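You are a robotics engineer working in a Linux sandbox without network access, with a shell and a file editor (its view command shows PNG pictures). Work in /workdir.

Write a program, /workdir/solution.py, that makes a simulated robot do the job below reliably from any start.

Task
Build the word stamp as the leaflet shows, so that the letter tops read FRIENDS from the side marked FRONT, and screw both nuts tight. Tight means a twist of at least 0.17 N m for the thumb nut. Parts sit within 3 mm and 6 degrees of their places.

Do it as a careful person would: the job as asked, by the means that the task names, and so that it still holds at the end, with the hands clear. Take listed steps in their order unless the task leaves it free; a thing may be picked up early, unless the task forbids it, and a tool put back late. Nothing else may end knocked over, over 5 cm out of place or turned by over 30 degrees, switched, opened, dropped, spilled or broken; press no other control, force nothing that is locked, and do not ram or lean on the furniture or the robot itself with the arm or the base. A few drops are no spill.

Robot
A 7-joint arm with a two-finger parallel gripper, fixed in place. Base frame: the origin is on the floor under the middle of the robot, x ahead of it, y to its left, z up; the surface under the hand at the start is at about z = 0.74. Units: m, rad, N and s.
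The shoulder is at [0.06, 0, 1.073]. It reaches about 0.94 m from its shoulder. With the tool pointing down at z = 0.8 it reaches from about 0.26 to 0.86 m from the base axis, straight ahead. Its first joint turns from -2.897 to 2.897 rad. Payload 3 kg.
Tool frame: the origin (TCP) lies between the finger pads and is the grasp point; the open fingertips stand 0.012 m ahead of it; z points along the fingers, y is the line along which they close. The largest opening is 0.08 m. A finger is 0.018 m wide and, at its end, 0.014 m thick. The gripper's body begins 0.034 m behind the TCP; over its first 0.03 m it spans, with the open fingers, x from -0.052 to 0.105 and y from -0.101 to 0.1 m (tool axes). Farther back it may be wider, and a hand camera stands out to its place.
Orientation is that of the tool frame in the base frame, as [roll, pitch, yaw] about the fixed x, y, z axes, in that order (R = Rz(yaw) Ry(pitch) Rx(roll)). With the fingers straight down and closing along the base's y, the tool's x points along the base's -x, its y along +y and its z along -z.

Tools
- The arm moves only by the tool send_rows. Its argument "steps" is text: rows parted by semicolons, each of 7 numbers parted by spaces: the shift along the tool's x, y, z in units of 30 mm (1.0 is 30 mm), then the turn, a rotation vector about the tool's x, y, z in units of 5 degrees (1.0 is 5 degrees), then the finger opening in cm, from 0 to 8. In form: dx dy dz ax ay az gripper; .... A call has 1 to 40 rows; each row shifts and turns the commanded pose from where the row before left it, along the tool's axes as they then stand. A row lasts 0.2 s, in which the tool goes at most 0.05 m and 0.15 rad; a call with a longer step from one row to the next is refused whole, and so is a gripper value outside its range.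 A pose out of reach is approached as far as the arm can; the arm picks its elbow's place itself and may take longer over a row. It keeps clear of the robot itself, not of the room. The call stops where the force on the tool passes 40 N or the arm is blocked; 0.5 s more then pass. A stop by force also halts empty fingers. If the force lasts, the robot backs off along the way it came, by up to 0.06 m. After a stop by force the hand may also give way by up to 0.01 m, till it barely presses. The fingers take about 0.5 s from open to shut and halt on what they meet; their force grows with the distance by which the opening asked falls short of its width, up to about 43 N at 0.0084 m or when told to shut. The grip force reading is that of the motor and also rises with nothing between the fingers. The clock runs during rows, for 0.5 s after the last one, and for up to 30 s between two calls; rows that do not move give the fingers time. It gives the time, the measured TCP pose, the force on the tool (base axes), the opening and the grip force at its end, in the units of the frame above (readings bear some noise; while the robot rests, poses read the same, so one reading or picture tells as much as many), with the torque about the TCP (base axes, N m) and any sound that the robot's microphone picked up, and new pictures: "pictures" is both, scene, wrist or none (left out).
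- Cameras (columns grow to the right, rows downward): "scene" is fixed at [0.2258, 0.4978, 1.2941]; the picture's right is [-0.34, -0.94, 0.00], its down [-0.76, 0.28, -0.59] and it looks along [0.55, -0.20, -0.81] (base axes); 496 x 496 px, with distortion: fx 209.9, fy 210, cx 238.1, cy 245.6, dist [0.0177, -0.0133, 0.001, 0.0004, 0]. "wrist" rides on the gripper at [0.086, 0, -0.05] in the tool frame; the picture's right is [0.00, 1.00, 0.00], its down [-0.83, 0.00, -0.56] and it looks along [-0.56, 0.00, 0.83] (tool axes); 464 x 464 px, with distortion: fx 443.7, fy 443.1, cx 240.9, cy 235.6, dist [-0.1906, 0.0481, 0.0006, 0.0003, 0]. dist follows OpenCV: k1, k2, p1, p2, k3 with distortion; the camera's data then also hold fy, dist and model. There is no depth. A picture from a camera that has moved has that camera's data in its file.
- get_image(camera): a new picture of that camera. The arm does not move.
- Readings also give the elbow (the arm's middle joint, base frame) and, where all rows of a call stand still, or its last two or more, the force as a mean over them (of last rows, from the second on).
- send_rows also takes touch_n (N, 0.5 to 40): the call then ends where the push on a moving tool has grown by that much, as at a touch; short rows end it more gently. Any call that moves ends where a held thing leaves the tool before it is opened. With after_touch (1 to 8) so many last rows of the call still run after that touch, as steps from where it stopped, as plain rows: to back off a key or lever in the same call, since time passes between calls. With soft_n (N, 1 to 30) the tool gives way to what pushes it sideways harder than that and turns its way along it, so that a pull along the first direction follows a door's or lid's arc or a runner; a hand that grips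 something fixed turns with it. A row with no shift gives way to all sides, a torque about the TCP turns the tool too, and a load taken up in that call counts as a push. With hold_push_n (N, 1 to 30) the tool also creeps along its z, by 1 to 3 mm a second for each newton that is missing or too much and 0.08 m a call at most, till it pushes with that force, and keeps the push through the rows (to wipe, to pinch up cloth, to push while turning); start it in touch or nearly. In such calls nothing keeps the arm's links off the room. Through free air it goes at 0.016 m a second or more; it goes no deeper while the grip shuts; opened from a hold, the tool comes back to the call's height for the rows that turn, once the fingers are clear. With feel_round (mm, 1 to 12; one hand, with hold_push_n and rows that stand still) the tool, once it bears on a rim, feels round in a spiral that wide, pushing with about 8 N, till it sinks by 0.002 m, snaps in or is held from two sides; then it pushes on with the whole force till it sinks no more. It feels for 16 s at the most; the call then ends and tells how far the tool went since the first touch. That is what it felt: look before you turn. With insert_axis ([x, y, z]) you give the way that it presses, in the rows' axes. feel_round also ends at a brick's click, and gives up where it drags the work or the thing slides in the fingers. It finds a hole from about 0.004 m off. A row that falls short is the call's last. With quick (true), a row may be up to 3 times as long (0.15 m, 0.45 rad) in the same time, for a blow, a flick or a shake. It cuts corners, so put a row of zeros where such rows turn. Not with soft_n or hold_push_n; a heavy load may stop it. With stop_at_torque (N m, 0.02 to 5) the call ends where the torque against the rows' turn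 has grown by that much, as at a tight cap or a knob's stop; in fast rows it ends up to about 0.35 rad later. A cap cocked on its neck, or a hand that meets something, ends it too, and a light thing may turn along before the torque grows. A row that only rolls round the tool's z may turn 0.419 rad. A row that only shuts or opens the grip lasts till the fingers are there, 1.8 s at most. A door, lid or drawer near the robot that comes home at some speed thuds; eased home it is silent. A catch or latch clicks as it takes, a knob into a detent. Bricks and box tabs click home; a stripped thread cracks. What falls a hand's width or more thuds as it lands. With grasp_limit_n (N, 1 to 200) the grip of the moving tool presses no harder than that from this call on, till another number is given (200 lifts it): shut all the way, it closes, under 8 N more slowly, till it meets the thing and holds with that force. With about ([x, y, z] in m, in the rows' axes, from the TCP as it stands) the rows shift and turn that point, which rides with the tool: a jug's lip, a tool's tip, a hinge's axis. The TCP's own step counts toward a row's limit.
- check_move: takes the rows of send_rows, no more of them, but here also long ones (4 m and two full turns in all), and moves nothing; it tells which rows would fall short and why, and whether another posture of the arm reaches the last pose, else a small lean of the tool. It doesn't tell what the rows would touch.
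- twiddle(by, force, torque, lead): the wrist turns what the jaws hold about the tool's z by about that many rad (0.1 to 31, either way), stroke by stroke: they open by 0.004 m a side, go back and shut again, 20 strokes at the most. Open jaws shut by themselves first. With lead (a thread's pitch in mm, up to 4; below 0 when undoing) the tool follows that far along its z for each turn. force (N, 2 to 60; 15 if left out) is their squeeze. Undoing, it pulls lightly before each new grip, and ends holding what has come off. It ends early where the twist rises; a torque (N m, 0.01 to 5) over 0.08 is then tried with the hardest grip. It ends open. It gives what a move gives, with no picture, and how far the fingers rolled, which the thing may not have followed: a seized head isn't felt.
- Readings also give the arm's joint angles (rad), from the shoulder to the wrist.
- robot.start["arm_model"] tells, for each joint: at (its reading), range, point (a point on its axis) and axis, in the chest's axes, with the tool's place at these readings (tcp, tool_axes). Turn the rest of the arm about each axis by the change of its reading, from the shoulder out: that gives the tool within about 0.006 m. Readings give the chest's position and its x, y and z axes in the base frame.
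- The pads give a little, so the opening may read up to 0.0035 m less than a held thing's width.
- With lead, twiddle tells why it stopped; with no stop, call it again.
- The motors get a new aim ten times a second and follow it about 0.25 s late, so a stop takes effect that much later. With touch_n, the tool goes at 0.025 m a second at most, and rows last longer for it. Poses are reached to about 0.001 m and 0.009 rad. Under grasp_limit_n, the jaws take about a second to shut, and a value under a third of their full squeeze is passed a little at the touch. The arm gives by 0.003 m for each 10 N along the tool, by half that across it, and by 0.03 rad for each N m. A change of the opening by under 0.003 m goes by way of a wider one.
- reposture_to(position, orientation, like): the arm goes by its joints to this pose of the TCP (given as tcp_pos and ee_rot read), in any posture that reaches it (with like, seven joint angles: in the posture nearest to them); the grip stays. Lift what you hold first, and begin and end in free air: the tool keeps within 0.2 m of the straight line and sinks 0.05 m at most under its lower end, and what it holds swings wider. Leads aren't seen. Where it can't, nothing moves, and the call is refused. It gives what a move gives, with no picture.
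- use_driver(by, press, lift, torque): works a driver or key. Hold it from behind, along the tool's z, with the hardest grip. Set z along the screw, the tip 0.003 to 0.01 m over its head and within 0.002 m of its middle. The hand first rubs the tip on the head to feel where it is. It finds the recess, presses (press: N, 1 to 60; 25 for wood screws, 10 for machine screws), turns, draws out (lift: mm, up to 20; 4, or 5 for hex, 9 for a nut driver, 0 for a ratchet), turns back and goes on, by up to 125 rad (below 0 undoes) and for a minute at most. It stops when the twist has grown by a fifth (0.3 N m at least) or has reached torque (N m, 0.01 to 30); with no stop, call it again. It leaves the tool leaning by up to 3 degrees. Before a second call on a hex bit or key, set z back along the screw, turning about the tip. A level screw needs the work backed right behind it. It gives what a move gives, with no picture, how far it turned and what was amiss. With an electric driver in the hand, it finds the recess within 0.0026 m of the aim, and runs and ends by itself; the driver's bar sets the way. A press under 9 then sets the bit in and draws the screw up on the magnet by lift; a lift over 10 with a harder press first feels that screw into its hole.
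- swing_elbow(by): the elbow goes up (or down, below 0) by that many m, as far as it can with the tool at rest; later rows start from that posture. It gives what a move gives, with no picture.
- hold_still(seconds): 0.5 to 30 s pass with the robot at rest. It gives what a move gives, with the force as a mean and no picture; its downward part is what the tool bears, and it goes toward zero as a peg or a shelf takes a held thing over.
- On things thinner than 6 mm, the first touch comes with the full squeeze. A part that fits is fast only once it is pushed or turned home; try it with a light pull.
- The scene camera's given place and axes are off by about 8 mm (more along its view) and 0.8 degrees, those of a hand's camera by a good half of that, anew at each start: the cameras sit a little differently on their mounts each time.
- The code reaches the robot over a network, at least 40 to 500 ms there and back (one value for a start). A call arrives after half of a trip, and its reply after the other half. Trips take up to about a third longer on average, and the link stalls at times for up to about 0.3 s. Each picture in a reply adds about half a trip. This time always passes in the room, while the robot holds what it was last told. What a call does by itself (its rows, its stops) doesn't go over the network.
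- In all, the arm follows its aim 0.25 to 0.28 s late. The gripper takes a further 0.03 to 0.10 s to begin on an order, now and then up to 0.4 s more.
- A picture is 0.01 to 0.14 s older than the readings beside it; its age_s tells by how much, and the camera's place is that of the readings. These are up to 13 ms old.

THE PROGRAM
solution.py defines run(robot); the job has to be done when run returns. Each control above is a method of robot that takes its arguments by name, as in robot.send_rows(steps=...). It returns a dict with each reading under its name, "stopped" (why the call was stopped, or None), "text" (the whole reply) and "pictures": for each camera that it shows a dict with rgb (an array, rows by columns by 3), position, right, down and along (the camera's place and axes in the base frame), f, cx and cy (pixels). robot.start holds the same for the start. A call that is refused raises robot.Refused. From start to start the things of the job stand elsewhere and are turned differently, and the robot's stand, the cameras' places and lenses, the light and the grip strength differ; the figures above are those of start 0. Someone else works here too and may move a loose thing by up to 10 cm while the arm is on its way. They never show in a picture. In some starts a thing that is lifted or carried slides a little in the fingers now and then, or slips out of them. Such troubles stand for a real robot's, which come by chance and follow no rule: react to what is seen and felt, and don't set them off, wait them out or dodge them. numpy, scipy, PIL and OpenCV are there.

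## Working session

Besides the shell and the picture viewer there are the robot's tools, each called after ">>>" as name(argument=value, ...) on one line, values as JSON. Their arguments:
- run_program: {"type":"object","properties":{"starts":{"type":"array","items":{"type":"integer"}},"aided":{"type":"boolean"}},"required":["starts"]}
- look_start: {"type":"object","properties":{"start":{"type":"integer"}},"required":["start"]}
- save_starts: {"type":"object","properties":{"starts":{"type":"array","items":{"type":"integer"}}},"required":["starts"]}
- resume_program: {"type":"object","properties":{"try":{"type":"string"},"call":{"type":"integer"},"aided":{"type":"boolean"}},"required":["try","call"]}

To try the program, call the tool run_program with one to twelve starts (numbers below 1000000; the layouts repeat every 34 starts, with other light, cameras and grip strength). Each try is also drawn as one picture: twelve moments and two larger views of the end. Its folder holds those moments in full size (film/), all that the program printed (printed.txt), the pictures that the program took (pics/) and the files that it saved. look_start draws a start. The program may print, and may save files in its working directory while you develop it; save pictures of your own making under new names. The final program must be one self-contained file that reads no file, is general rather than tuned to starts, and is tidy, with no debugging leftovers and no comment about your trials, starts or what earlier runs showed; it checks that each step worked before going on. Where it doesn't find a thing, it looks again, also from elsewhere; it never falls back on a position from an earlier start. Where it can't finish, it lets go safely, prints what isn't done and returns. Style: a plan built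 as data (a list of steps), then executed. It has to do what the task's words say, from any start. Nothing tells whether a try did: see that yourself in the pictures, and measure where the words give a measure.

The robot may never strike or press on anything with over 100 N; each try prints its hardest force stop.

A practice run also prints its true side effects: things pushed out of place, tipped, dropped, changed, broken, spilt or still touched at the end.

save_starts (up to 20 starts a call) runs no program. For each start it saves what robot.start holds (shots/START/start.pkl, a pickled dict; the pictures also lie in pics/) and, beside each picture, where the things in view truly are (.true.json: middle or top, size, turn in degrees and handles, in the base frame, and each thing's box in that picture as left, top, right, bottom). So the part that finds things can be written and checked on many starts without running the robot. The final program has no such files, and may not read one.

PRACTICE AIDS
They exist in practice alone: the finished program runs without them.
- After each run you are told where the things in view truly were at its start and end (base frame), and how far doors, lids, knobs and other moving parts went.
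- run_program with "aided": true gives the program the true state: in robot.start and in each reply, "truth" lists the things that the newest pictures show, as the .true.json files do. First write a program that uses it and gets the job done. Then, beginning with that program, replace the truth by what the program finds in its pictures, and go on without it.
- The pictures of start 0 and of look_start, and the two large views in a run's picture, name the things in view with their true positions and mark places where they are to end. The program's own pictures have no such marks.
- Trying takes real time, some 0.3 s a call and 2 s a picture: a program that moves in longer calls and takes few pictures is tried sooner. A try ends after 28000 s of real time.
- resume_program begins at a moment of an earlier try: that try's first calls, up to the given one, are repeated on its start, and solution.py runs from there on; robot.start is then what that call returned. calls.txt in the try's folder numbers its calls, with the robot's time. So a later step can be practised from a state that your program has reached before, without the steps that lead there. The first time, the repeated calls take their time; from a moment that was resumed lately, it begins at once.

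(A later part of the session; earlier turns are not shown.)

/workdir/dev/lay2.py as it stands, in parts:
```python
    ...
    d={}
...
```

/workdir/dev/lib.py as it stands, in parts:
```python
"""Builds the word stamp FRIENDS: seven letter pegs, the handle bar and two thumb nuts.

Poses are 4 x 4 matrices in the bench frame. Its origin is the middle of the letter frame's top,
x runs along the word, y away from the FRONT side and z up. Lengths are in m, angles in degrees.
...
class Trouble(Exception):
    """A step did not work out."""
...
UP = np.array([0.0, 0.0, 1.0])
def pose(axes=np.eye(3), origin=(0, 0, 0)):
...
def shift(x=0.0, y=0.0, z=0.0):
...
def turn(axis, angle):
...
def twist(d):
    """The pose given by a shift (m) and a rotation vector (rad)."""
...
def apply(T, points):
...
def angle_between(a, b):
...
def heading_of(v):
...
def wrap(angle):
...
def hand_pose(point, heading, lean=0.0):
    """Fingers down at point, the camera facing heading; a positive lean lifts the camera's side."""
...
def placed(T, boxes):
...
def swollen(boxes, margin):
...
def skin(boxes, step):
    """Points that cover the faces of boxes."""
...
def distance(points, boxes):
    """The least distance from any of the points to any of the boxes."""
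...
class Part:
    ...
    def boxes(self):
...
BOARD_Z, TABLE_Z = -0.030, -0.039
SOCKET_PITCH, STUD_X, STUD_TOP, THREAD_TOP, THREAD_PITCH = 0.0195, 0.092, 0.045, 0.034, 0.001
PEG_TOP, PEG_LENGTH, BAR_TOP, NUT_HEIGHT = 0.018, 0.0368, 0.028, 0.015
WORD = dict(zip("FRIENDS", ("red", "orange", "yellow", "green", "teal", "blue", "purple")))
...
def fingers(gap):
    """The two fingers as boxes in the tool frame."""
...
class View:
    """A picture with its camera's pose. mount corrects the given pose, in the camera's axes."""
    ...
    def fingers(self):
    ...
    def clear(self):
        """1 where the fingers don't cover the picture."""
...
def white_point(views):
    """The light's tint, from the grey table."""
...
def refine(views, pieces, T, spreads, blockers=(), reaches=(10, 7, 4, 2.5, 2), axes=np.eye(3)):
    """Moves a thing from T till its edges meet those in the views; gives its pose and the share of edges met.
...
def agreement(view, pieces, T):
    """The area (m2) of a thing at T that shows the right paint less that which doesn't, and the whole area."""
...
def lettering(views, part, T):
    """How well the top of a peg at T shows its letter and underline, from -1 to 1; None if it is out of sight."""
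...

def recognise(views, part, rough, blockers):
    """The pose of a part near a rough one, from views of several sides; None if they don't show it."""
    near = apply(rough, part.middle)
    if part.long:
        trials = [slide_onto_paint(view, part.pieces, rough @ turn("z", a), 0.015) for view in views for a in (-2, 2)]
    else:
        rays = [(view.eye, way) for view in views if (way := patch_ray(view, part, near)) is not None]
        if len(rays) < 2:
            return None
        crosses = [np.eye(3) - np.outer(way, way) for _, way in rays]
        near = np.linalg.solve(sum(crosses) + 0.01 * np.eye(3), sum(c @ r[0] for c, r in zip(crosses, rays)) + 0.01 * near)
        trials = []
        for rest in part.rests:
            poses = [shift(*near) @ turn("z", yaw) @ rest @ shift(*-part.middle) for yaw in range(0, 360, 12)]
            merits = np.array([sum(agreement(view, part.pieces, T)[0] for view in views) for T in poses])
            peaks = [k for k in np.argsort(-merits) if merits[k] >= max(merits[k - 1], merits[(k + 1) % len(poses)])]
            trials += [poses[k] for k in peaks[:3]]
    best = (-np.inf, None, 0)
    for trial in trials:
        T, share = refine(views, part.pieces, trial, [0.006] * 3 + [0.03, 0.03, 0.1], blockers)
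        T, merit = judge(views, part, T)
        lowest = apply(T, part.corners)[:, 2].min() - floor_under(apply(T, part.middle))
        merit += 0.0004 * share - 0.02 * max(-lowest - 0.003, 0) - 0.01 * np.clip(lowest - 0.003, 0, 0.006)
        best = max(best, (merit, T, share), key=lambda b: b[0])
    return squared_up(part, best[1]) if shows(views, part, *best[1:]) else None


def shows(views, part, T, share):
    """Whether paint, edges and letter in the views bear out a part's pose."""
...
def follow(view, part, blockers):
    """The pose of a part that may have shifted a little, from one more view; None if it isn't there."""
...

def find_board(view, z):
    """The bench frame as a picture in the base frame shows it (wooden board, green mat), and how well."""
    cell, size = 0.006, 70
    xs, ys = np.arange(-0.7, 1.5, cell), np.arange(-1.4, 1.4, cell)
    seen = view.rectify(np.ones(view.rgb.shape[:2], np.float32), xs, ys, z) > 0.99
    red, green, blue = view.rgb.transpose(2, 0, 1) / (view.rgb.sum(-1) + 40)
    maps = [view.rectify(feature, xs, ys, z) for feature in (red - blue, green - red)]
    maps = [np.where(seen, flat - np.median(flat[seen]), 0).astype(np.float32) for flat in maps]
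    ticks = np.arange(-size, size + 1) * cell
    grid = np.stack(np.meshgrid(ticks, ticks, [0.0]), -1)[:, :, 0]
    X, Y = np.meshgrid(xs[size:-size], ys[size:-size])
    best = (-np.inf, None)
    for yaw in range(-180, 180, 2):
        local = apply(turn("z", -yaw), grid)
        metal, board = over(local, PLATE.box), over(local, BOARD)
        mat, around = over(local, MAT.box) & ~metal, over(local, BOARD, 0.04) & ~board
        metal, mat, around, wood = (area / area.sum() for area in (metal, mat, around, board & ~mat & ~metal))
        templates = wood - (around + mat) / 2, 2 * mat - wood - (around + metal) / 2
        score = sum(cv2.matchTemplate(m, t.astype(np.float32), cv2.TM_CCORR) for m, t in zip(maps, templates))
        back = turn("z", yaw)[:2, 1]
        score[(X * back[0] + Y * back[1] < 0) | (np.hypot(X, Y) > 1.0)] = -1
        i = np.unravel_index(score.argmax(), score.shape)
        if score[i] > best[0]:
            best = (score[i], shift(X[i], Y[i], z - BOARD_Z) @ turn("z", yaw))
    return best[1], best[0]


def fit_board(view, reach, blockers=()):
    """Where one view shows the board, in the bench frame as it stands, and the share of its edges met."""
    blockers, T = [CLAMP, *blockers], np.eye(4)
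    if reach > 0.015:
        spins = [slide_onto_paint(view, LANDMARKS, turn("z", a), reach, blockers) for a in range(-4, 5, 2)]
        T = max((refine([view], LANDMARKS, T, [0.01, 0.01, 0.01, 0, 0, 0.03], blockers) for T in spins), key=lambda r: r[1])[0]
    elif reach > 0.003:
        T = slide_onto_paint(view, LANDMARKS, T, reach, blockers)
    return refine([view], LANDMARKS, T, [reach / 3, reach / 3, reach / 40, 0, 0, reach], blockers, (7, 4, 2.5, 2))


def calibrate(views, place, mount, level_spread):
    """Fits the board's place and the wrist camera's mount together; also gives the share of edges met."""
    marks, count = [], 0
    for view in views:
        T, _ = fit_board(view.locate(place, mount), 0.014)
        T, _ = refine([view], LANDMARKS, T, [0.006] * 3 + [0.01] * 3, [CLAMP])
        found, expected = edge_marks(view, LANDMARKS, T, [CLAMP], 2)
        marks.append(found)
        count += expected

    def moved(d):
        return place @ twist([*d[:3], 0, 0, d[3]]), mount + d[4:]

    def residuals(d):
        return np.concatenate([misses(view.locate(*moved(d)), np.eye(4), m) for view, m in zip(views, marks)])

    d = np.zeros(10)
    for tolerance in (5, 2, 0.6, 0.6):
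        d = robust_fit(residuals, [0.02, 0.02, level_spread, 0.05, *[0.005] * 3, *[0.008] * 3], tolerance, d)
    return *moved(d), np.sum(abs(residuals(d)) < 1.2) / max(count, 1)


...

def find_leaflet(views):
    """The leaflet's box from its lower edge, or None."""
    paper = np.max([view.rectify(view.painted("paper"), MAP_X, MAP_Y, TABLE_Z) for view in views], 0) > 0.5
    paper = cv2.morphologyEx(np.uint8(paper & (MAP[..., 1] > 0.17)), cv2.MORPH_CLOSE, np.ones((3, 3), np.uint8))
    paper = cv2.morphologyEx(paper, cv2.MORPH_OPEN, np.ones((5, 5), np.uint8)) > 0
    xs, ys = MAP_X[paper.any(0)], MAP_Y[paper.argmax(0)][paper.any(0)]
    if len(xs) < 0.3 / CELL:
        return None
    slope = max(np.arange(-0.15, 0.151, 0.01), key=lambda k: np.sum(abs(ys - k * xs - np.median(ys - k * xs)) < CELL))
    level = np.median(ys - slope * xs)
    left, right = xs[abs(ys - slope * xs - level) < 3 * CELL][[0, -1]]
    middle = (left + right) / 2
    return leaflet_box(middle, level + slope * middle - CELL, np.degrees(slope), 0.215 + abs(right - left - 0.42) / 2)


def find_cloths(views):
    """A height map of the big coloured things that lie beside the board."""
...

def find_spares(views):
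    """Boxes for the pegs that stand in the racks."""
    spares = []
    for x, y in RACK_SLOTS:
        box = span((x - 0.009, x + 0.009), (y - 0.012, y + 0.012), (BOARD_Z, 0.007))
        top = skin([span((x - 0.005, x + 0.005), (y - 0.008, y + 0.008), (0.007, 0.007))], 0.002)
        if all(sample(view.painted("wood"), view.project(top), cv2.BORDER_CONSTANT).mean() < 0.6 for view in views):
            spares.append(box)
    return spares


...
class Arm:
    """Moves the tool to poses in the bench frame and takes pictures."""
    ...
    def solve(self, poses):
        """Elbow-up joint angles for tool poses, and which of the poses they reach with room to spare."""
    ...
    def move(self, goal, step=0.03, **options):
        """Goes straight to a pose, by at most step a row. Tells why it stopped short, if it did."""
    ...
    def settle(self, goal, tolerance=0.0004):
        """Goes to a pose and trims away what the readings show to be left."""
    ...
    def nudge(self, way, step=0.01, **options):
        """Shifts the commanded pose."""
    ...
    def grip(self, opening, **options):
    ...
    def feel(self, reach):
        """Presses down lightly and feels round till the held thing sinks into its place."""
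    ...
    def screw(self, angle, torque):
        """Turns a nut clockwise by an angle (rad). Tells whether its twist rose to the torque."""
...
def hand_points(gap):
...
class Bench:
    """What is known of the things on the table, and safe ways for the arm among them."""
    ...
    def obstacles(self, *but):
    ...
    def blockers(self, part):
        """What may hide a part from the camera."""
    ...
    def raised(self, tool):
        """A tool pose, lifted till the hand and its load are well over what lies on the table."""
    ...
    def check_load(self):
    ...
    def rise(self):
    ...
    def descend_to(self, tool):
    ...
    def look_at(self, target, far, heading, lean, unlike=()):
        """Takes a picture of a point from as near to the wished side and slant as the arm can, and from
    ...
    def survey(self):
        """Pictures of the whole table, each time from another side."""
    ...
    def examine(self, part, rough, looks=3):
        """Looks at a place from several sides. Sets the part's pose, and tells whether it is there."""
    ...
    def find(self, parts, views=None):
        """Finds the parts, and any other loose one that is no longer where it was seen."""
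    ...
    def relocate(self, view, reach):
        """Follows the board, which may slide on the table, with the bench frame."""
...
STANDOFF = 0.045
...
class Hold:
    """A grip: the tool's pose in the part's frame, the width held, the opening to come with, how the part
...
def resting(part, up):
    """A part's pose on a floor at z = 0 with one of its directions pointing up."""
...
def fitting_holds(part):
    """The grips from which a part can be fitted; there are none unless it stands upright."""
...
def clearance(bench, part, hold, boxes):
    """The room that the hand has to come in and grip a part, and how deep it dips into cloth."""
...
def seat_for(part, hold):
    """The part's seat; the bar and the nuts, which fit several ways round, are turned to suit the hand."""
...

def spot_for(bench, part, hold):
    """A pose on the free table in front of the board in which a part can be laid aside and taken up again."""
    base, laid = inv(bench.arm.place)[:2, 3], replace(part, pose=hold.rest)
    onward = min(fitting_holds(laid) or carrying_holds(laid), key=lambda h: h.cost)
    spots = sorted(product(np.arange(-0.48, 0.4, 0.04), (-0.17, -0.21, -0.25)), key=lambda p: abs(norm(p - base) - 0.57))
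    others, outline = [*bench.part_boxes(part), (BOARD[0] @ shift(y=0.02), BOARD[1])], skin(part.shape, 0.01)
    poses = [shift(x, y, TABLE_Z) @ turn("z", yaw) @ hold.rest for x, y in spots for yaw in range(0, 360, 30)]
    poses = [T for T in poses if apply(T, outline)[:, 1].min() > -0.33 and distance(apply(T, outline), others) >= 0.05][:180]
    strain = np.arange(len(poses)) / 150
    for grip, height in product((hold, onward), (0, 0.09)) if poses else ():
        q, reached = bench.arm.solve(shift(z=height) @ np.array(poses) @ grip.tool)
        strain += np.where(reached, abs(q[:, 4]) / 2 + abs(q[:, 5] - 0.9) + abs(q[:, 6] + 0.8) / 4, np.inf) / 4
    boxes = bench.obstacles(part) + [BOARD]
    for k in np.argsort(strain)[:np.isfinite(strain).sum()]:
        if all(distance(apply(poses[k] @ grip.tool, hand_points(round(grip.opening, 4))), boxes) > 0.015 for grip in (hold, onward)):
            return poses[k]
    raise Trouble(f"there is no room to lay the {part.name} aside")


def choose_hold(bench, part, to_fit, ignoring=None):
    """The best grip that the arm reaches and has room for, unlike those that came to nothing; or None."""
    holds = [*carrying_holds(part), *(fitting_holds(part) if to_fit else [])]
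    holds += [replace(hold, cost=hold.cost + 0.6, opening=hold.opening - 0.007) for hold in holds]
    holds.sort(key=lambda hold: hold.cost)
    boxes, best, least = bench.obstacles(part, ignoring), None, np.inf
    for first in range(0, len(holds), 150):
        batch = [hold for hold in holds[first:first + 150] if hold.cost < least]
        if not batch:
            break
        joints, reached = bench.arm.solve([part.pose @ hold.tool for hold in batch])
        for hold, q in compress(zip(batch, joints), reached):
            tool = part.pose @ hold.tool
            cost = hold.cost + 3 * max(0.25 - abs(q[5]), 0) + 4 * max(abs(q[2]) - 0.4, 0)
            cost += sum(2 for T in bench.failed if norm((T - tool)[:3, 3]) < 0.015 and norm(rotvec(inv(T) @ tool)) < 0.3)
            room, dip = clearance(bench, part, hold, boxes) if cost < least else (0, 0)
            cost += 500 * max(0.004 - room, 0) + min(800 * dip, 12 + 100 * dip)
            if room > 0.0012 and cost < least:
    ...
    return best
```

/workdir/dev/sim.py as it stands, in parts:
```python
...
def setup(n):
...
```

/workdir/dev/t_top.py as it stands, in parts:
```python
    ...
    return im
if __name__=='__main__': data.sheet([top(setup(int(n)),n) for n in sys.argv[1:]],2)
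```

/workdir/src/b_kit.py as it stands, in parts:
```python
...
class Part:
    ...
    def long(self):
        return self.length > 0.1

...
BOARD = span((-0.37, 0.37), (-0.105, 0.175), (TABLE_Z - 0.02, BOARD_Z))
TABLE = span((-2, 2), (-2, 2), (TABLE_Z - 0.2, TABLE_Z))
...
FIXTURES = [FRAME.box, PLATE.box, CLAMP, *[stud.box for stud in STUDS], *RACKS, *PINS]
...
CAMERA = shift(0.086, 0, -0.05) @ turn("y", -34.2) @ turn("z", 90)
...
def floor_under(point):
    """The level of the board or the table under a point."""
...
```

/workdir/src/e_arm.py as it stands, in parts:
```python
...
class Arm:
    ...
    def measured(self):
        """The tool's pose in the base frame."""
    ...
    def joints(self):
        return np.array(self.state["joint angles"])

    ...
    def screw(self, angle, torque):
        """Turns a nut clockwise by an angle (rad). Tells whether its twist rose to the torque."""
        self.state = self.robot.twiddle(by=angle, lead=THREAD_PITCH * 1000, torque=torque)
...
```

```bash
cd /workdir; cat > src/h_steps.py <<'E'
# ---------------------------------------------------------------- handling parts

def let_go(bench, opening):
    """Opens the fingers and draws them back along their own line."""
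    bench.arm.grip(opening)
    bench.held = None
    bench.arm.move(bench.arm.tool @ shift(z=-STANDOFF), 0.01)


def pick_up(bench, part, hold):
    arm, seen = bench.arm, part.pose
    bench.failed.append(seen @ hold.tool)
    bench.rise()
    arm.grip(hold.opening)
    bench.descend_to(seen @ hold.tool @ shift(z=-STANDOFF))
    part.pose = follow(arm.look(), part, bench.blockers(part))
    if part.pose is None or norm(apply(part.pose, part.corners) - apply(seen, part.corners), axis=1).max() > 0.004:
        bench.examine(part, seen)
        raise Trouble(f"the {part.name} is not where it was seen")
    tool, part.pose = part.pose @ hold.tool, None
    stopped = arm.move(tool, 0.004, touch_n=3) or arm.settle(tool) or norm((arm.tool - tool)[:3, 3]) > 0.002
    if not stopped:
        arm.grip(0)
    if stopped or not hold.width - 0.0035 < arm.gap < hold.opening - 0.004:
        let_go(bench, hold.opening)
        bench.examine(part, seen)
        raise Trouble(f"the fingers did not get hold of the {part.name}")
    miss = inv(tool) @ arm.tool
    bench.held, bench.hold, bench.failed = part, replace(hold, tool=hold.tool @ shift(miss[0, 3], 0, miss[2, 3])), []
    arm.look()
    arm.nudge((0, 0, 0.02), 0.005)
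    bench.rise()


def put_down(bench):
    arm, part, hold = bench.arm, bench.held, bench.hold
    spot = spot_for(bench, part, hold)
    tool = spot @ hold.tool
    bench.travel(bench.raised(tool))
    if not arm.move(shift(z=0.015) @ tool, 0.005, touch_n=3):
        arm.settle(shift(z=0.015) @ tool)
        arm.nudge((0, 0, -0.0165), 0.0015, touch_n=2)
    bench.check_load()
    let_go(bench, hold.opening)
    bench.examine(part, spot)


def make_way(bench, part):
    """Lays aside a loose part that keeps the hand from another."""
    outline = skin(part.boxes(), 0.01)
    loose = [other for other in bench.parts.values() if other is not part and other.pose is not None and not other.fitted]
    for other in sorted(loose, key=lambda p: norm(outline[:, None] - skin(p.boxes(), 0.02), axis=-1).min())[:2]:
        if hold := choose_hold(bench, other, False):
            pick_up(bench, other, hold)
            return put_down(bench)
    bench.examine(part, part.pose)
    raise Trouble(f"the hand can't get at the {part.name}")


def insert(bench):
    """Lowers the held part into its socket or over its stud, and lets it go there."""
    arm, part = bench.arm, bench.held
    travel = (0 if part.letter else STUD_TOP) - apply(part.seat, part.corners)[:, 2].min()

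    def tool(height):
        return shift(z=height) @ seat_for(part, bench.hold) @ bench.hold.tool

    def depth():
        return (tool(travel) - arm.tool)[2, 3]

    bench.travel(bench.raised(tool(travel + 0.04)))
    if not bench.relocate(arm.look(), 0.012):
        raise Trouble("the letter frame is not where it was seen")
    for _ in range(2):
        if not arm.move(tool(travel + 0.008), 0.005, touch_n=3):
            arm.settle(tool(travel + 0.008))
        bench.relocate(arm.look(), 0.002)
        arm.settle(tool(travel + 0.008))
        arm.nudge((0, 0, -travel - 0.009), 0.002, touch_n=3)
        if depth() < travel - 0.004:
            arm.feel(0.004)
        bench.check_load()
        if depth() > 0.45 * travel:
            arm.look()
            part.pose = seat_for(part, bench.hold)
            return let_go(bench, bench.hold.opening - 0.004)
        arm.nudge((0, 0, 0.015))
    raise Trouble(f"the {part.name} does not go into its place")


def inspect(bench, part):
    """Looks at a part in its place. Gives how far it stands over its pose there, or None if it isn't seen."""
    for heading in (90, 50, 130):
        view = bench.look_at(apply(part.pose, part.middle) * [0.8, 1, 1], 0.28 if part.long else 0.2, heading, 0)
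        if bench.relocate(view, 0.012):
            spreads = [0.0004, 0.0004, 0.004, 0.01, 0.01, 0.003]
            T, share = refine([view], part.pieces, part.pose, spreads, bench.blockers(part))
            if shows([view], part, T, share) and angle_between(T[:3, 2], UP) < 5:
                return (T - part.pose)[2, 3]
    return None


def turn_nut(bench, nut, angle, torque):
    """Screws a nut on by an angle (rad) at most and measures its new height. Tells whether it came tight."""
    arm, tool = bench.arm, hand_pose(nut.pose[:3, 3], 90)
    bench.rise()
    arm.grip(0.036)
    bench.descend_to(shift(z=0.001) @ tool)
    arm.settle(shift(z=0.001) @ tool)
    tight = arm.screw(angle, torque)
    let_go(bench, 0.036)
    nut.pose = shift(z=0 if tight else -angle / (2 * np.pi) * THREAD_PITCH) @ nut.pose
    height = inspect(bench, nut)
    if height is None:
        raise Trouble(f"the {nut.name} is not seen on its stud")
    nut.pose = shift(z=height) @ nut.pose
    return tight


def nut_gap(nut):
    """How far a nut is from the bar."""
    return nut.pose[2, 3] - NUT_HEIGHT - BAR_TOP


# ---------------------------------------------------------------- the steps

FRAME_LEVEL = 0.74 - TABLE_Z
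CALIBRATION = [(0, 45), (0, -15), (90, 10), (180, -15), (180, 45)]
TIGHT = 0.26


def overviews(bench):
    """Pictures of the room in the base frame: the scene camera's, then the hand's from all round."""
    yield View(bench.robot.get_image(camera="scene")["pictures"]["scene"])
    for bearing in (0, 35, 70, -35, -70):
        bench.arm.place = turn("z", bearing - 90) @ shift(0, 0.62, FRAME_LEVEL)
        yield View(bench.look_at((0, 0, 0), 0.55, 90, 20).picture)


def find_frame(bench):
    """Sets the bench frame on the letter frame and calibrates the hand's camera on it."""
    arm = bench.arm
    arm.look()
    for overview in overviews(bench):
        arm.place, score = find_board(overview, FRAME_LEVEL + BOARD_Z)
        if score > 0.15:
            arm.white = white_point([bench.look_at((0, -0.03, 0), 0.42, 90, 30)])
            T, share = fit_board(arm.look(), 0.04)
            if share > 0.4:
                arm.place = arm.place @ shift(*T[:2, 3]) @ turn("z", heading_of(T[:, 0]))
                views = [bench.look_at((0, 0, 0), 0.25, *side) for side in CALIBRATION]
                place, mount, share = calibrate(views, arm.place, arm.mount, 0.003)
                if share > 0.6:
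                    arm.place, arm.mount = place, mount
                    return
    raise Trouble("can't find the letter frame")


def take_stock(bench):
    views = bench.survey()
    bench.leaflet = find_leaflet(views) or bench.leaflet
    bench.cloths, bench.spares = find_cloths(views), find_spares(views)
    bench.find(bench.parts.values(), views)


def fit(bench, name):
    """Brings a part to its place; one that lies awkwardly is first laid aside to be gripped anew."""
    part = bench.parts[name]
    for _ in range(7):
        if part.pose is None:
            bench.find([part])
        hold = choose_hold(bench, part, True)
        if hold is None:
            make_way(bench, part)
            continue
        pick_up(bench, part, hold)
        if not hold.fits:
            put_down(bench)
            continue
        insert(bench)
        height = inspect(bench, part)
        part.fitted = height is not None and height < 0.003
        if part.fitted:
            return
        bench.examine(part, part.pose)
    raise Trouble(f"the {name} does not sit in its place")


def run_down(bench, name):
    """Turns a nut till it is just over the bar, so that the other one can't tip the bar when tightened."""
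    nut = bench.parts[name]
    for _ in range(7):
        left = nut_gap(nut) - 0.0005
        if left < 0.0005:
            return
        turn_nut(bench, nut, min(2 * np.pi * left / THREAD_PITCH, 15.5), 0.1)
    raise Trouble(f"the {name} does not run down its stud")


def tighten(bench, name, torque):
    nut = bench.parts[name]
    if not any(turn_nut(bench, nut, 8, torque) for _ in range(4)) or nut_gap(nut) > 0.0015:
        raise Trouble(f"the {name} does not come tight on the bar")


def withdraw(bench):
    """Lays aside what is held and takes the hand well clear."""
    if bench.held is not None:
        put_down(bench)
    bench.look_at((0, 0, 0), 0.38, 90, 10)


PLAN = [
    ("find the letter frame", find_frame),
    ("find the loose parts", take_stock),
    *[(f"set peg {letter} in its socket", fit, f"peg {letter}") for letter in WORD],
    ("lay the handle bar over the studs", fit, "handle bar"),
    ("put the left nut on its stud", fit, "left nut"),
    ("run the left nut down", run_down, "left nut"),
    ("put the right nut on its stud", fit, "right nut"),
    ("run the right nut down", run_down, "right nut"),
    ("draw the left nut snug", tighten, "left nut", 0.1),
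    ("tighten the right nut", tighten, "right nut", TIGHT),
    ("tighten the left nut", tighten, "left nut", TIGHT),
    ("try the right nut again", tighten, "right nut", TIGHT),
    ("take the hand clear", withdraw),
]


def carry_out(bench, title, action, *arguments, tries=7):
    """Runs a step till it has worked, each time with empty fingers. Tells whether it has."""
    for _ in range(tries):
        try:
            if bench.held is not None:
                put_down(bench)
            action(bench, *arguments)
            return True
        except (Trouble, bench.robot.Refused) as trouble:
            print(f"{title}: {trouble}")
    return False


def run(robot):
    bench = Bench(robot)
    for number, step in enumerate(PLAN):
        if not carry_out(bench, *step):
            carry_out(bench, *PLAN[-1], tries=2)
            print("Not done: " + "; ".join(title for title, *_ in PLAN[number:-1] or PLAN[-1:]))
            return
    print("The stamp reads FRIENDS and both nuts are tight.")
E
cat > dev/harness.py <<'E'


# ================= dev harness
import pickle, time, traceback, builtins
def _install():
    G=globals(); out=open('log.txt','w'); S=dict(depth=0,bench=None,npic=0,truth={},pics=[],last=None)
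    def say(*a): builtins.print(f"{S['bench'].arm.state['time_s'] if S['bench'] else 0:7.1f} "+' '*S['depth']+' '.join(str(x) for x in a),file=out,flush=True)
    def fmt(x):
        if isinstance(x,Part): return x.name
        if isinstance(x,Hold): 
            return f"Hold(c{x.cost:.1f} w{x.width*1e3:.0f} o{x.opening*1e3:.0f} fits{int(x.fits)} rest{angle_between(x.rest[:3,2],UP):.0f} {fmt(x.tool)})"
        if isinstance(x,np.ndarray) and x.shape==(4,4):
            return f"[{x[0,3]*1e3:.1f} {x[1,3]*1e3:.1f} {x[2,3]*1e3:.1f} h{heading_of(x[:,0]):.1f} t{angle_between(x[:3,2],UP):.1f}]"
        if isinstance(x,np.ndarray): return str(np.round(x,4).tolist()) if x.size<8 else '#'
        if isinstance(x,(float,np.floating)): return f'{x:.4f}'
        if isinstance(x,(list,tuple)): return '('+' '.join(map(fmt,x[:4]))+')'
        if isinstance(x,View): return f"v{x.picture.get('n','?')}"
        if isinstance(x,(Bench,Arm)): return ''
        return str(x)[:90] if x is None or isinstance(x,(str,int,bool,np.bool_)) else '.'
    def true_of(part):
        b=S['bench']; key={'h':'handle bar'}.get(part.name[0]) or (part.pieces[0].paint+' letter peg' if part.letter else 'thumb nut')
        return [t for t in S['last'] or [] if t['name']==key]
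    def tfmt(t):
        b=S['bench']; p=apply(inv(b.arm.place),t['centre'])*1e3
        return f"T<{p[0]:.1f} {p[1]:.1f} {p[2]:.1f} y{wrap(t.get('yaw',0)-heading_of(b.arm.place[:,0])):.0f} t{t.get('tilt')}>"
    def centre(part,T): return apply(T,(0,0,-0.0184) if part.letter else (0,0,0.016) if part.long else (0,0,-0.0075))
    def trace(owner,name,enter=True,post=None,show=None):
        f=owner[name] if isinstance(owner,dict) else getattr(owner,name)
        def g(*a,**k):
            args=' '.join(fmt(x) for x in (a if show is None else [a[i] for i in show if i<len(a)]))+' '+' '.join(f'{n}={fmt(v)}' for n,v in k.items())
            if enter: say('>',name,args)
            S['depth']+=1; t0=time.process_time()
            try: r=f(*a,**k)
            except Exception as e:
                S['depth']-=1; say('!',name,repr(e)[:200]); raise
            S['depth']-=1; dt=time.process_time()-t0
            if not enter or r is not None or post: say('<',name,'' if enter else args,'=',fmt(r),post(r,*a) if post else '',f'{dt:.0f}s' if dt>4 and not enter else '')
            return r
        if isinstance(owner,dict): owner[name]=g
        else: setattr(owner,name,g)
    def state(r,arm,*a):
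        s=arm.state; return f"at{fmt(arm.tool)} F{np.round(s['wrist_force'],1).tolist()} gap{s['finger_gap']*1e3:.1f}"
    def cmp(part,T):
        if T is None: return ' '.join(map(tfmt,true_of(part)))
        ts=sorted(true_of(part),key=lambda t:norm(apply(inv(S['bench'].arm.place),t['centre'])-centre(part,T)))[:1]
        return f"c{np.round(centre(part,T)*1e3,1).tolist()} "+' '.join(map(tfmt,ts))
    for n in ('pick_up','put_down','make_way','insert','inspect','turn_nut','let_go'): trace(G,n)
    trace(G,'carry_out',show=(1,))
    trace(G,'choose_hold',False,show=(1,2)); trace(G,'spot_for',False,show=(1,))
    trace(G,'follow',False,lambda r,v,p,b:cmp(p,r),show=(0,1)); trace(G,'recognise',False,lambda r,v,p,*a:cmp(p,r),show=(0,1,2))
    def sh(r,views,part,T,share):
        m,w=sum(agreement(v,part.pieces,T) for v in views); return f"agree{m/max(w,1e-9):.2f} read{fmt(lettering(views,part,T) if part.letter else None)} "+cmp(part,T)
    trace(G,'shows',False,sh,show=(1,2,3))
    trace(G,'find_board',False,show=()); trace(G,'calibrate',False,lambda r,*a:fmt(r[1]),show=()); trace(G,'find_leaflet',False,show=()); trace(G,'find_spares',False,lambda r,*a:len(r),show=())
    def fr(r,v,reach,*a): return ' '.join(tfmt(t) for t in S['last'] or [] if t['name']=='letter frame')
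    trace(G,'fit_board',False,fr,show=(0,1))
    trace(Bench,'find',show=()); trace(Bench,'survey')
    trace(Arm,'feel',False,lambda r,arm,*a:state(r,arm)+' '+arm.state['text'][-330:].replace('\n',' '))
    trace(Arm,'screw',False,lambda r,arm,*a:state(r,arm)+' '+arm.state['text'][-330:].replace('\n',' '))
    trace(Arm,'nudge',False,state); trace(Arm,'grip',False,state); trace(Arm,'settle',False,state)
    look=Arm.look
    def look2(arm):
        v=look(arm); S['npic']+=1; v.picture['n']=S['npic']; S['last']=arm.state.get('truth'); b=S['bench']
        rec=dict(picture=v.picture,hand=v.hand,gap=v.gap,place=arm.place,mount=arm.mount,white=arm.white,truth=S['last'],time=arm.state['time_s'],
                 held=b.held and b.held.name,hold=b.hold and b.hold.tool,parts={n:(p.pose,p.fitted) for n,p in b.parts.items()},why=traceback.extract_stack()[-2].name)
        with open('views.pkl','ab') as f: pickle.dump(rec,f)
        if b.held is not None: say('look',fmt(v),'held',cmp(b.held,arm.tool@inv(b.hold.tool)),fmt(arm.tool@inv(b.hold.tool)))
        for t in S['last'] or []:
            k=t['name']; old=S['truth'].get(k)
            if k!='thumb nut' and old and 'centre' in t and norm(np.array(old['centre'])-t['centre'])>0.003 and not (b.held and true_of(b.held) and k==true_of(b.held)[0]['name']): say('MOVED',k,tfmt(old),tfmt(t))
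            S['truth'][k]=t
        return v
    Arm.look=look2
    for n in ('send','swing'):
        def wrapit(f,n):
            def g(arm,*a,**k):
                r=f(arm,*a,**k); snd=arm.state.get('sound') or arm.state.get('sounds')
                if r or snd: say('STOP',n,fmt(r),snd or '',state(r,arm))
                return r
            return g
        setattr(Arm,n,wrapit(getattr(Arm,n),n))
    init=Bench.__init__
    def init2(b,robot): init(b,robot); S['bench']=b
    Bench.__init__=init2
    def pr(*a): say('PRINT',*a); builtins.print(f"{S['bench'].arm.state['time_s']:.0f}",*a)
    G['print']=pr
    return say
_run=run
def run(robot):
    say=_install()
    try: _run(robot)
    except Exception: say(traceback.format_exc()); raise
E
cat > dev/mk.sh <<'E'
cd /workdir; cat src/*.py > dev/lib.py
case "$1" in dev) cat dev/lib.py dev/harness.py > solution.py;; final) cp dev/lib.py solution.py;; esac
E
sh dev/mk.sh dev; python3 -c "import solution"; python3 -m pyflakes dev/lib.py 2>&1 | head
cat > dev/t_seat.py <<'E'
from sim import *
for n in (0,5,10,30,2):
    b=setup(n)
    for p in b.parts.values(): p.pose=None
    for part in b.parts.values():
        part.pose=part.seat; rooms=[]
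        for h in fitting_holds(part):
            q=replace(part,pose=seat_for(part,h)); ok=b.arm.solve([q.pose@h.tool,shift(z=0.08)@q.pose@h.tool])[1].all()
            rooms.append(f"{clearance(b,q,replace(h,opening=h.opening-0.004),b.obstacles(part))[0]*1e3:.1f}{'' if ok else 'x'}" if n==0 else str(int(ok)))
        print(n,part.name,(' ' if n==0 else '').join(rooms[:12]),end='\n' if n==0 else ' | ')
    print()
E
cd dev; python3 t_seat.py
```

```text
python3.13: No module named pyflakes
0 peg F 2.0 2.0 5.0 5.0 8.0 8.0 2.0 2.0 5.0 5.0 8.0 8.0
0 peg R 2.0 2.0 5.0 5.0 6.9 6.9 2.0 2.0 5.0 5.0 8.0 8.0
0 peg I 2.0 2.0 5.0 5.0 6.9 6.9 2.0 2.0 5.0 5.0 8.0 8.0
0 peg E 2.0 2.0 5.0 5.0 6.9 6.9 2.0 2.0 5.0 5.0 8.0 8.0
0 peg N 2.0 2.0 5.0 5.0 6.9 6.9 2.0 2.0 5.0 5.0 8.0 8.0
0 peg D 2.0 2.0 5.0 5.0 6.9 6.9 2.0 2.0 5.0 5.0 8.0 8.0
0 peg S 2.0 2.0 5.0 5.0 6.9 6.9 1.9 1.9 4.5 4.5 7.3 7.3
0 handle bar 13.3 13.3 13.3 13.3 13.3 13.3 13.3 13.3 13.3 13.3 13.3 13.3
0 left nut 9.0 9.0 9.0 9.0 9.0 9.0 9.0 9.0 9.0 9.0 9.0 9.0
0 right nut 9.0 9.0 9.0 9.0 9.0 9.0 9.0 9.0 9.0 9.0 9.0 9.0

5 peg F 111111111111 | 5 peg R 111111111111 | 5 peg I 111111111111 | 5 peg E 111111111111 | 5 peg N 111111111111 | 5 peg D 111111111111 | 5 peg S 111111111111 | 5 handle bar 111111111111 | 5 left nut 111111111111 | 5 right nut 111111111111 | 
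10 peg F 111111111111 | 10 peg R 111111111111 | 10 peg I 111111111111 | 10 peg E 111111111111 | 10 peg N 111111111111 | 10 peg D 111111111111 | 10 peg S 111111111111 | 10 handle bar 111111111111 | 10 left nut 111111111111 | 10 right nut 111111111111 | 
30 peg F 111111111111 | 30 peg R 111111111111 | 30 peg I 111111111111 | 30 peg E 111111111111 | 30 peg N 111111111111 | 30 peg D 111111111111 | 30 peg S 111111111111 | 30 handle bar 111111111111 | 30 left nut 111111111111 | 30 right nut 111111111111 | 
2 peg F 111111111111 | 2 peg R 111111111111 | 2 peg I 111111111111 | 2 peg E 111111111111 | 2 peg N 111111111111 | 2 peg D 111111111111 | 2 peg S 111111111111 | 2 handle bar 111111111111 | 2 left nut 111111111111 | 2 right nut 111111111111 | 
```

>>> run_program(starts=[0,8,5], aided=true)

```text
start 0: the program crashed; ended at 52 s after 27 calls; force stops 0; side effects: none; picture: runs/010_start0/film.png
truly, at the start (base frame, m): red letter peg middle [0.541, 0.212, 0.758], turned -36.0 degrees; orange letter peg middle [0.503, 0.516, 0.767], turned -114.0 degrees; yellow letter peg middle [0.467, 0.483, 0.767], turned 7.0 degrees; green letter peg middle [0.388, 0.716, 0.767], turned -106.0 degrees; teal letter peg middle [0.363, 0.297, 0.758], turned 132.0 degrees; blue letter peg middle [0.504, 0.671, 0.767], turned -28.0 degrees; purple letter peg middle [0.249, 0.581, 0.767], turned -62.0 degrees; handle bar middle [0.648, 0.477, 0.765], turned 126.0 degrees; thumb nut middle [0.697, 0.223, 0.756], turned -4.0 degrees; thumb nut middle [0.73, 0.165, 0.756], turned 135.0 degrees; letter frame middle [0.568, 0.384, 0.794], turned -45.0 degrees
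truly, at the end (base frame, m): red letter peg middle [0.541, 0.212, 0.758], turned -36.0 degrees; orange letter peg middle [0.503, 0.516, 0.767], turned -114.0 degrees; yellow letter peg middle [0.467, 0.483, 0.767], turned 7.0 degrees; green letter peg middle [0.388, 0.716, 0.767], turned -106.0 degrees; teal letter peg middle [0.363, 0.297, 0.758], turned 132.0 degrees; blue letter peg middle [0.504, 0.671, 0.767], turned -28.0 degrees; purple letter peg middle [0.249, 0.581, 0.767], turned -62.0 degrees; handle bar middle [0.648, 0.477, 0.765], turned 126.0 degrees; thumb nut middle [0.697, 0.223, 0.756], turned -4.0 degrees; thumb nut middle [0.73, 0.165, 0.756], turned 135.0 degrees; letter frame middle [0.568, 0.384, 0.794], turned -45.0 degrees; word stamp board middle [0.593, 0.409, 0.757], turned -45.0 degrees; pink letter peg middle [0.339, 0.542, 0.767], turned -45.0 degrees; grey letter peg middle [0.389, 0.591, 0.767], turned -45.0 degrees
Traceback (most recent call last):
  File "solution.py", line 1551, in run
    try: _run(robot)
         ~~~~^^^^^^^
  File "solution.py", line 1456, in run
    if not carry_out(bench, *step):
           ~~~~~~~~~^^^^^^^^^^^^^^
  File "solution.py", line 1493, in g
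    try: r=f(*a,**k)
           ~^^^^^^^^
  File "solution.py", line 1446, in carry_out
    action(bench, *arguments)
    ~~~~~~^^^^^^^^^^^^^^^^^^^
  File "solution.py", line 1373, in take_stock
    bench.find(bench.parts.values(), views)
    ~~~~~~~~~~^^^^^^^^^^^^^^^^^^^^^^^^^^^^^
  File "solution.py", line 1493, in g
    try: r=f(*a,**k)
           ~^^^^^^^^
  File "solution.py", line 1064, in find
    taken = [span((-0.2, 0.2), (self.leaflet[0][1, 3] - 0.11, 1), (0, 1)), *[CLAMP] * part.long]
                                                                            ~~~~~~~~^~~~~~~~~~~
TypeError: can't multiply sequence by non-int of type 'numpy.bool'

start 8: the program crashed; ended at 59 s after 27 calls; force stops 0; side effects: none; picture: runs/010_start8/film.png
truly, at the start (base frame, m): red letter peg middle [0.716, -0.098, 0.767], turned 82.0 degrees; orange letter peg middle [0.677, -0.019, 0.767], turned 178.0 degrees; yellow letter peg middle [0.669, 0.204, 0.758], turned -31.0 degrees; green letter peg middle [0.649, 0.227, 0.758], turned 6.0 degrees; teal letter peg middle [0.742, -0.151, 0.767], turned 15.0 degrees; blue letter peg middle [0.629, 0.126, 0.767], turned 93.0 degrees; purple letter peg middle [0.557, 0.212, 0.749], turned 111.0 degrees; handle bar middle [0.736, -0.347, 0.765], turned -107.0 degrees; thumb nut middle [0.583, -0.43, 0.756], turned 90.0 degrees; thumb nut middle [0.583, -0.5, 0.756], turned 90.0 degrees; letter frame middle [0.623, -0.23, 0.794], turned -90.0 degrees
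truly, at the end (base frame, m): red letter peg middle [0.716, -0.098, 0.767], turned 82.0 degrees; orange letter peg middle [0.677, -0.019, 0.767], turned 178.0 degrees; yellow letter peg middle [0.669, 0.204, 0.758], turned -31.0 degrees; green letter peg middle [0.649, 0.227, 0.758], turned 6.0 degrees; teal letter peg middle [0.742, -0.151, 0.767], turned 15.0 degrees; blue letter peg middle [0.629, 0.126, 0.767], turned 93.0 degrees; purple letter peg middle [0.557, 0.212, 0.749], turned 111.0 degrees; handle bar middle [0.736, -0.347, 0.765], turned -107.0 degrees; thumb nut middle [0.583, -0.43, 0.756], turned 90.0 degrees; letter frame middle [0.623, -0.23, 0.794], turned -90.0 degrees; word stamp board middle [0.658, -0.23, 0.757], turned -90.0 degrees; pink letter peg middle [0.573, 0.043, 0.767], turned -90.0 degrees; grey letter peg middle [0.643, 0.043, 0.767], turned -90.0 degrees
Traceback (most recent call last):
  File "solution.py", line 1551, in run
    try: _run(robot)
         ~~~~^^^^^^^
  File "solution.py", line 1456, in run
    if not carry_out(bench, *step):
           ~~~~~~~~~^^^^^^^^^^^^^^
  File "solution.py", line 1493, in g
    try: r=f(*a,**k)
           ~^^^^^^^^
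  File "solution.py", line 1446, in carry_out
    action(bench, *arguments)
    ~~~~~~^^^^^^^^^^^^^^^^^^^
  File "solution.py", line 1373, in take_stock
    bench.find(bench.parts.values(), views)
    ~~~~~~~~~~^^^^^^^^^^^^^^^^^^^^^^^^^^^^^
  File "solution.py", line 1493, in g
    try: r=f(*a,**k)
           ~^^^^^^^^
  File "solution.py", line 1064, in find
    taken = [span((-0.2, 0.2), (self.leaflet[0][1, 3] - 0.11, 1), (0, 1)), *[CLAMP] * part.long]
                                                                            ~~~~~~~~^~~~~~~~~~~
TypeError: can't multiply sequence by non-int of type 'numpy.bool'

start 5: the program crashed; ended at 63 s after 28 calls; force stops 0; side effects: none; picture: runs/010_start5/film.png
truly, at the start (base frame, m): red letter peg middle [0.589, 0.269, 0.767], turned 133.0 degrees; orange letter peg middle [0.361, 0.46, 0.767], turned 52.0 degrees; yellow letter peg middle [0.571, 0.501, 0.767], turned -180.0 degrees; green letter peg middle [0.629, 0.504, 0.767], turned -167.0 degrees; teal letter peg middle [0.369, 0.388, 0.749], turned -142.0 degrees; blue letter peg middle [0.812, 0.288, 0.767], turned -122.0 degrees; purple letter peg middle [0.357, 0.537, 0.758], turned -174.0 degrees; handle bar middle [0.909, 0.193, 0.765], turned 145.0 degrees; thumb nut middle [0.787, 0.108, 0.756], turned 135.0 degrees; thumb nut middle [0.837, 0.059, 0.756], turned 135.0 degrees
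truly, at the end (base frame, m): red letter peg middle [0.589, 0.269, 0.767], turned 133.0 degrees; orange letter peg middle [0.361, 0.46, 0.767], turned 52.0 degrees; yellow letter peg middle [0.571, 0.501, 0.767], turned -180.0 degrees; green letter peg middle [0.629, 0.504, 0.767], turned -167.0 degrees; teal letter peg middle [0.369, 0.388, 0.749], turned -142.0 degrees; blue letter peg middle [0.812, 0.288, 0.767], turned -122.0 degrees; purple letter peg middle [0.357, 0.537, 0.758], turned -174.0 degrees; handle bar middle [0.909, 0.193, 0.765], turned 145.0 degrees; thumb nut middle [0.787, 0.108, 0.756], turned 135.0 degrees; thumb nut middle [0.837, 0.059, 0.756], turned 135.0 degrees; letter frame middle [0.674, 0.278, 0.794], turned -45.0 degrees; word stamp board middle [0.699, 0.303, 0.757], turned -45.0 degrees; pink letter peg middle [0.445, 0.436, 0.767], turned -45.0 degrees; grey letter peg middle [0.495, 0.485, 0.767], turned -45.0 degrees
Traceback (most recent call last):
  File "solution.py", line 1551, in run
    try: _run(robot)
         ~~~~^^^^^^^
  File "solution.py", line 1456, in run
    if not carry_out(bench, *step):
           ~~~~~~~~~^^^^^^^^^^^^^^
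  File "solution.py", line 1493, in g
    try: r=f(*a,**k)
           ~^^^^^^^^
  File "solution.py", line 1446, in carry_out
    action(bench, *arguments)
    ~~~~~~^^^^^^^^^^^^^^^^^^^
  File "solution.py", line 1373, in take_stock
    bench.find(bench.parts.values(), views)
    ~~~~~~~~~~^^^^^^^^^^^^^^^^^^^^^^^^^^^^^
  File "solution.py", line 1493, in g
    try: r=f(*a,**k)
           ~^^^^^^^^
  File "solution.py", line 1064, in find
    taken = [span((-0.2, 0.2), (self.leaflet[0][1, 3] - 0.11, 1), (0, 1)), *[CLAMP] * part.long]
                                                                            ~~~~~~~~^~~~~~~~~~~
TypeError: can't multiply sequence by non-int of type 'numpy.bool'
```

```bash
cd /workdir; cat runs/010_start5/log.txt | head -30; sed -i 's/        return self.length > 0.1/        return bool(self.length > 0.1)/' src/b_kit.py; sh dev/mk.sh dev
cat > dev/dry.py <<'E'
from sim import *
import copy, builtins
class Fake:
    class Refused(Exception): pass
    def __init__(s,n,shake=0):
        s.w=setup(n); s.start=s.w.robot.start; s.kin=s.w.arm; s.P=s.w.arm.place; s.T=s.kin.measured(); s.q=s.kin.joints; s.gap=0.08; s.held=None; s.t=0; s.n=n; s.picks=[]
        rng=np.random.default_rng(n+1000*shake)
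        for i,p in enumerate(s.w.parts.values()):
            if p.pose is None: p.pose=shift(0.2+0.07*(i%2),-0.04 if not p.letter else -0.16-0.05*i,0)@resting(p,UP); p.pose=shift(z=floor_under(p.pose[:3,3]))@p.pose
        if shake:
            for p in s.w.parts.values():
                if rng.random()<0.4:
                    for _ in range(50):
                        T=shift(*(p.pose[:2,3]+rng.uniform(-0.07,0.07,2)))@turn('z',rng.uniform(0,360) if not p.long else heading_of(p.pose[:,0])+rng.uniform(-30,30))@p.rests[rng.integers(len(p.rests))]
                        T=shift(z=floor_under(T[:3,3])-apply(T,p.corners)[:,2].min())@T
                        if distance(skin(placed(T,p.shape),0.005),swollen(s.w.obstacles(p),0.0)+[(B@shift(z=0.01),h+[0,0,0.01]) for B,h in FIXTURES])>0.006 and norm(apply(s.P,T[:3,3])[:2])<0.9: p.pose=T; break
    def reply(s,pic=False):
        C=s.T@CAMERA; r=dict(tcp_pos=s.T[:3,3].tolist(),ee_rot=Rotation.from_matrix(s.T[:3,:3]).as_euler('xyz'),finger_gap=s.gap,stopped=None,time_s=s.t); r['joint angles']=s.q
        if s.held: s.held.pose=inv(s.P)@s.T@s.grasp
        r['pictures']={'wrist':dict(s.start['pictures']['wrist'],position=C[:3,3],right=C[:3,0],down=C[:3,1],along=C[:3,2]),'scene':s.start['pictures']['scene']}
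        return r
    def get_image(s,camera): return s.reply()
    def reposture_to(s,position,orientation,like):
        s.T=pose(Rotation.from_euler('xyz',orientation).as_matrix(),position); s.q=np.array(like); s.t+=3; return s.reply()
    def twiddle(s,by,lead,torque):
        tool=inv(s.P)@s.T; nut=min(s.w.parts.values(),key=lambda p:norm((p.pose-tool)[:3,3])); d=min(by/2/np.pi*0.001,nut_gap(nut)+0.0005); nut.pose=shift(z=-d)@nut.pose
        s.t+=by*4; r=s.reply(); r['stopped']='rose to the torque' if nut_gap(nut)<-0.00049 else None; return r
    def send_rows(s,steps,**k):
        for row in steps.split(';'):
            v=np.array(row.split(),float); s.T=s.T@twist([*v[:3]*0.03,*np.radians(v[3:6]*5)]); s.t+=0.2
        s.t+=0.8; tool=inv(s.P)@s.T
        if abs(v[:6]).max()>0:
            q,ok=s.kin.solve([tool]); s.q=q[0]
            if not ok[0]: print('  unreachable row',tool[:3,3],q[0])
            r=distance(apply(tool,hand_points(round(s.gap,3))),[*FIXTURES,TABLE,BOARD,*s.w.spares]+[b for p in s.w.parts.values() if p.pose is not None and p is not s.held for b in p.boxes()])
            if r<=0: print('  touch at',tool[:3,3],'gap',round(s.gap,3),'holding',s.held and s.held.name)
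        if v[6]==0 and s.held is None:
            p=min(s.w.parts.values(),key=lambda p:distance(tool[None,:3,3],p.boxes())); s.held=p; s.grasp=inv(tool)@p.pose
            s.gap=B.parts[p.name].pose is None and HOLD[0].width; s.picks.append(p.name[-1] if p.letter else p.name[0])
        elif v[6]>0:
            if s.held:
                p=s.held; s.held=None; p.pose=tool@s.grasp
                if norm((p.pose-p.seat)[:3,3])<0.004: p.pose[2,3]=p.seat[2,3]
                else: p.pose=shift(z=floor_under(p.pose[:3,3])-apply(p.pose,p.corners)[:,2].min())@p.pose
            s.gap=v[6]/100
        return s.reply()
HOLD=[None]
def dry(n,shake=0):
    global B
    R=Fake(n,shake); W=R.w.parts
    lib.find_board=lambda v,z:(R.P,0.4); lib.white_point=lambda v:np.ones(3); lib.fit_board=lambda *a:(np.eye(4),0.9); lib.calibrate=lambda v,p,m,s:(p,m,0.9)
    lib.find_leaflet=lambda v:R.w.leaflet; lib.find_cloths=lambda v:R.w.cloths; lib.find_spares=lambda v:R.w.spares
    lib.sightings=lambda p,v,t:[W[p.name].pose]; lib.recognise=lambda v,p,r,b:W[p.name].pose; lib.follow=lambda v,p,b:W[p.name].pose
    lib.agreement=lambda *a:np.ones(2); lib.shows=lambda *a:True
    lib.refine=lambda v,pieces,T,*a,**k:(next(W[p.name].pose for p in B.parts.values() if p.pieces is pieces),0.9)
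    init=Bench.__init__; pu=lib.pick_up
    def i2(b,r):
        global B
        init(b,r); B=b
    def pu2(b,p,h): HOLD[0]=h; return pu(b,p,h)
    Bench.__init__=i2; lib.pick_up=pu2; t0=time.time()
    lib.print=lambda m: None if m.startswith('The stamp') else print('  ',m)
    try: lib.run(R)
    finally: Bench.__init__=init; lib.pick_up=pu
    print(n,shake,''.join(R.picks),f'sim {R.t:.0f}s cpu {time.time()-t0:.0f}s',flush=True)
if __name__=='__main__':
    for a in sys.argv[1:]: dry(*map(int,a.split(':')))
E
cd dev; (OMP_NUM_THREADS=1 python3 dry.py 8 22 4 2 17 > /tmp/p1.txt 2>&1 &) ; OMP_NUM_THREADS=1 timeout 550 python3 dry.py 0 5 10 1 27 > /tmp/p2.txt 2>&1; sleep 5; cat /tmp/p1.txt /tmp/p2.txt | cut -c1-200 | head -70
```

```text
    0.0 > carry_out find the letter frame 
    0.9  < find_board   = ([680.0 274.0 779.0 h-44.0 t0.0] 0.4137)  
    7.0  < grip  0.0800  = None at[21.4 -375.3 322.8 h-136.0 t180.0] F[-0.6, 0.1, 0.0] gap79.8 
   13.6  < fit_board v3 0.0400  = ([-2.3 -1.8 1.2 h-1.1 t0.0] 0.9375) T<-7.1 -1.3 15.0 y-1 t0> 
   37.9   < fit_board v4 0.0140  = ([-4.0 -4.0 2.4 h-0.0 t0.0] 0.8755) T<-4.8 0.4 15.0 y0 t0> 
   37.9   < fit_board v5 0.0140  = ([-5.5 -4.0 0.7 h0.0 t0.0] 0.9096) T<-4.8 0.4 15.0 y0 t0> 
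   37.9   < fit_board v6 0.0140  = ([-0.3 -1.1 1.5 h-0.1 t0.0] 0.8701) T<-4.8 0.4 15.0 y0 t0> 
   37.9   < fit_board v7 0.0140  = ([-2.1 3.6 1.3 h-0.0 t0.0] 0.9517) T<-4.8 0.4 15.0 y0 t0> 
   37.9   < fit_board v8 0.0140  = ([-3.9 3.5 1.9 h-0.0 t0.0] 0.8544) T<-4.8 0.4 15.0 y0 t0> 
   37.9  < calibrate   = ([674.2 277.0 778.8 h-45.1 t0.0] [0.0037, -0.0011, 0.0024, -0.0046, 0.0002, -0.0014] 0.8892) [0.0037, -0.0011, 0.0024, -0.0046, 0.0002, -0.0014] 
   37.9 < carry_out  = True  
   37.9 > carry_out find the loose parts 
   37.9  > survey  
   63.1  < survey  = (v9 v10 v11 v12)  
   63.1  < find_leaflet   = ([-193.8 319.9 76.9 h2.3 t54.0] [0.365, 0.17, 0.033])  
   63.1  < find_spares   = (([-273.8 -50.0 -11.5 h0.0 t0.0] [0.009, 0.012, 0.0185]) ([-273.8 20.0 -11.5 h0.0 t0.0] [0.009, 0.012, 0.0185]) ([-273.8 90.0 -11.5 h0.0 t0.0] [0.009, 0.012, 0.0185])) 3 
   63.1  > find  
   63.1  ! find TypeError("can't multiply sequence by non-int of type 'numpy.bool'")
   63.1 ! carry_out TypeError("can't multiply sequence by non-int of type 'numpy.bool'")
   63.1 Traceback (most recent call last):
  File "solution.py", line 1551, in run
    try: _run(robot)
         ~~~~^^^^^^^
  File "solution.py", line 1456, in run
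    if not carry_out(bench, *step):
           ~~~~~~~~~^^^^^^^^^^^^^^
  File "solution.py", line 1493, in g
    try: r=f(*a,**k)
           ~^^^^^^^^
  File "solution.py", line 1446, in carry_out
8 0 FRIIIIENDSShlr sim 1315s cpu 54s
22 0 FFRRRRIENNDDShlr sim 1393s cpu 47s
4 0 FFFRIENDSShlr sim 1276s cpu 50s
2 0 FRIENDDDSShlr sim 1243s cpu 39s
17 0 FRIIIEEENDShlr sim 1276s cpu 44s
0 0 FRIIENDDShlr sim 1203s cpu 46s
5 0 FRIENNNDDShhlr sim 1296s cpu 44s
10 0 FRIIIENDDShhlrr sim 1331s cpu 70s
1 0 FRRIIENDShlr sim 1194s cpu 42s
27 0 FRRRIIENDShlr sim 1250s cpu 43s
```

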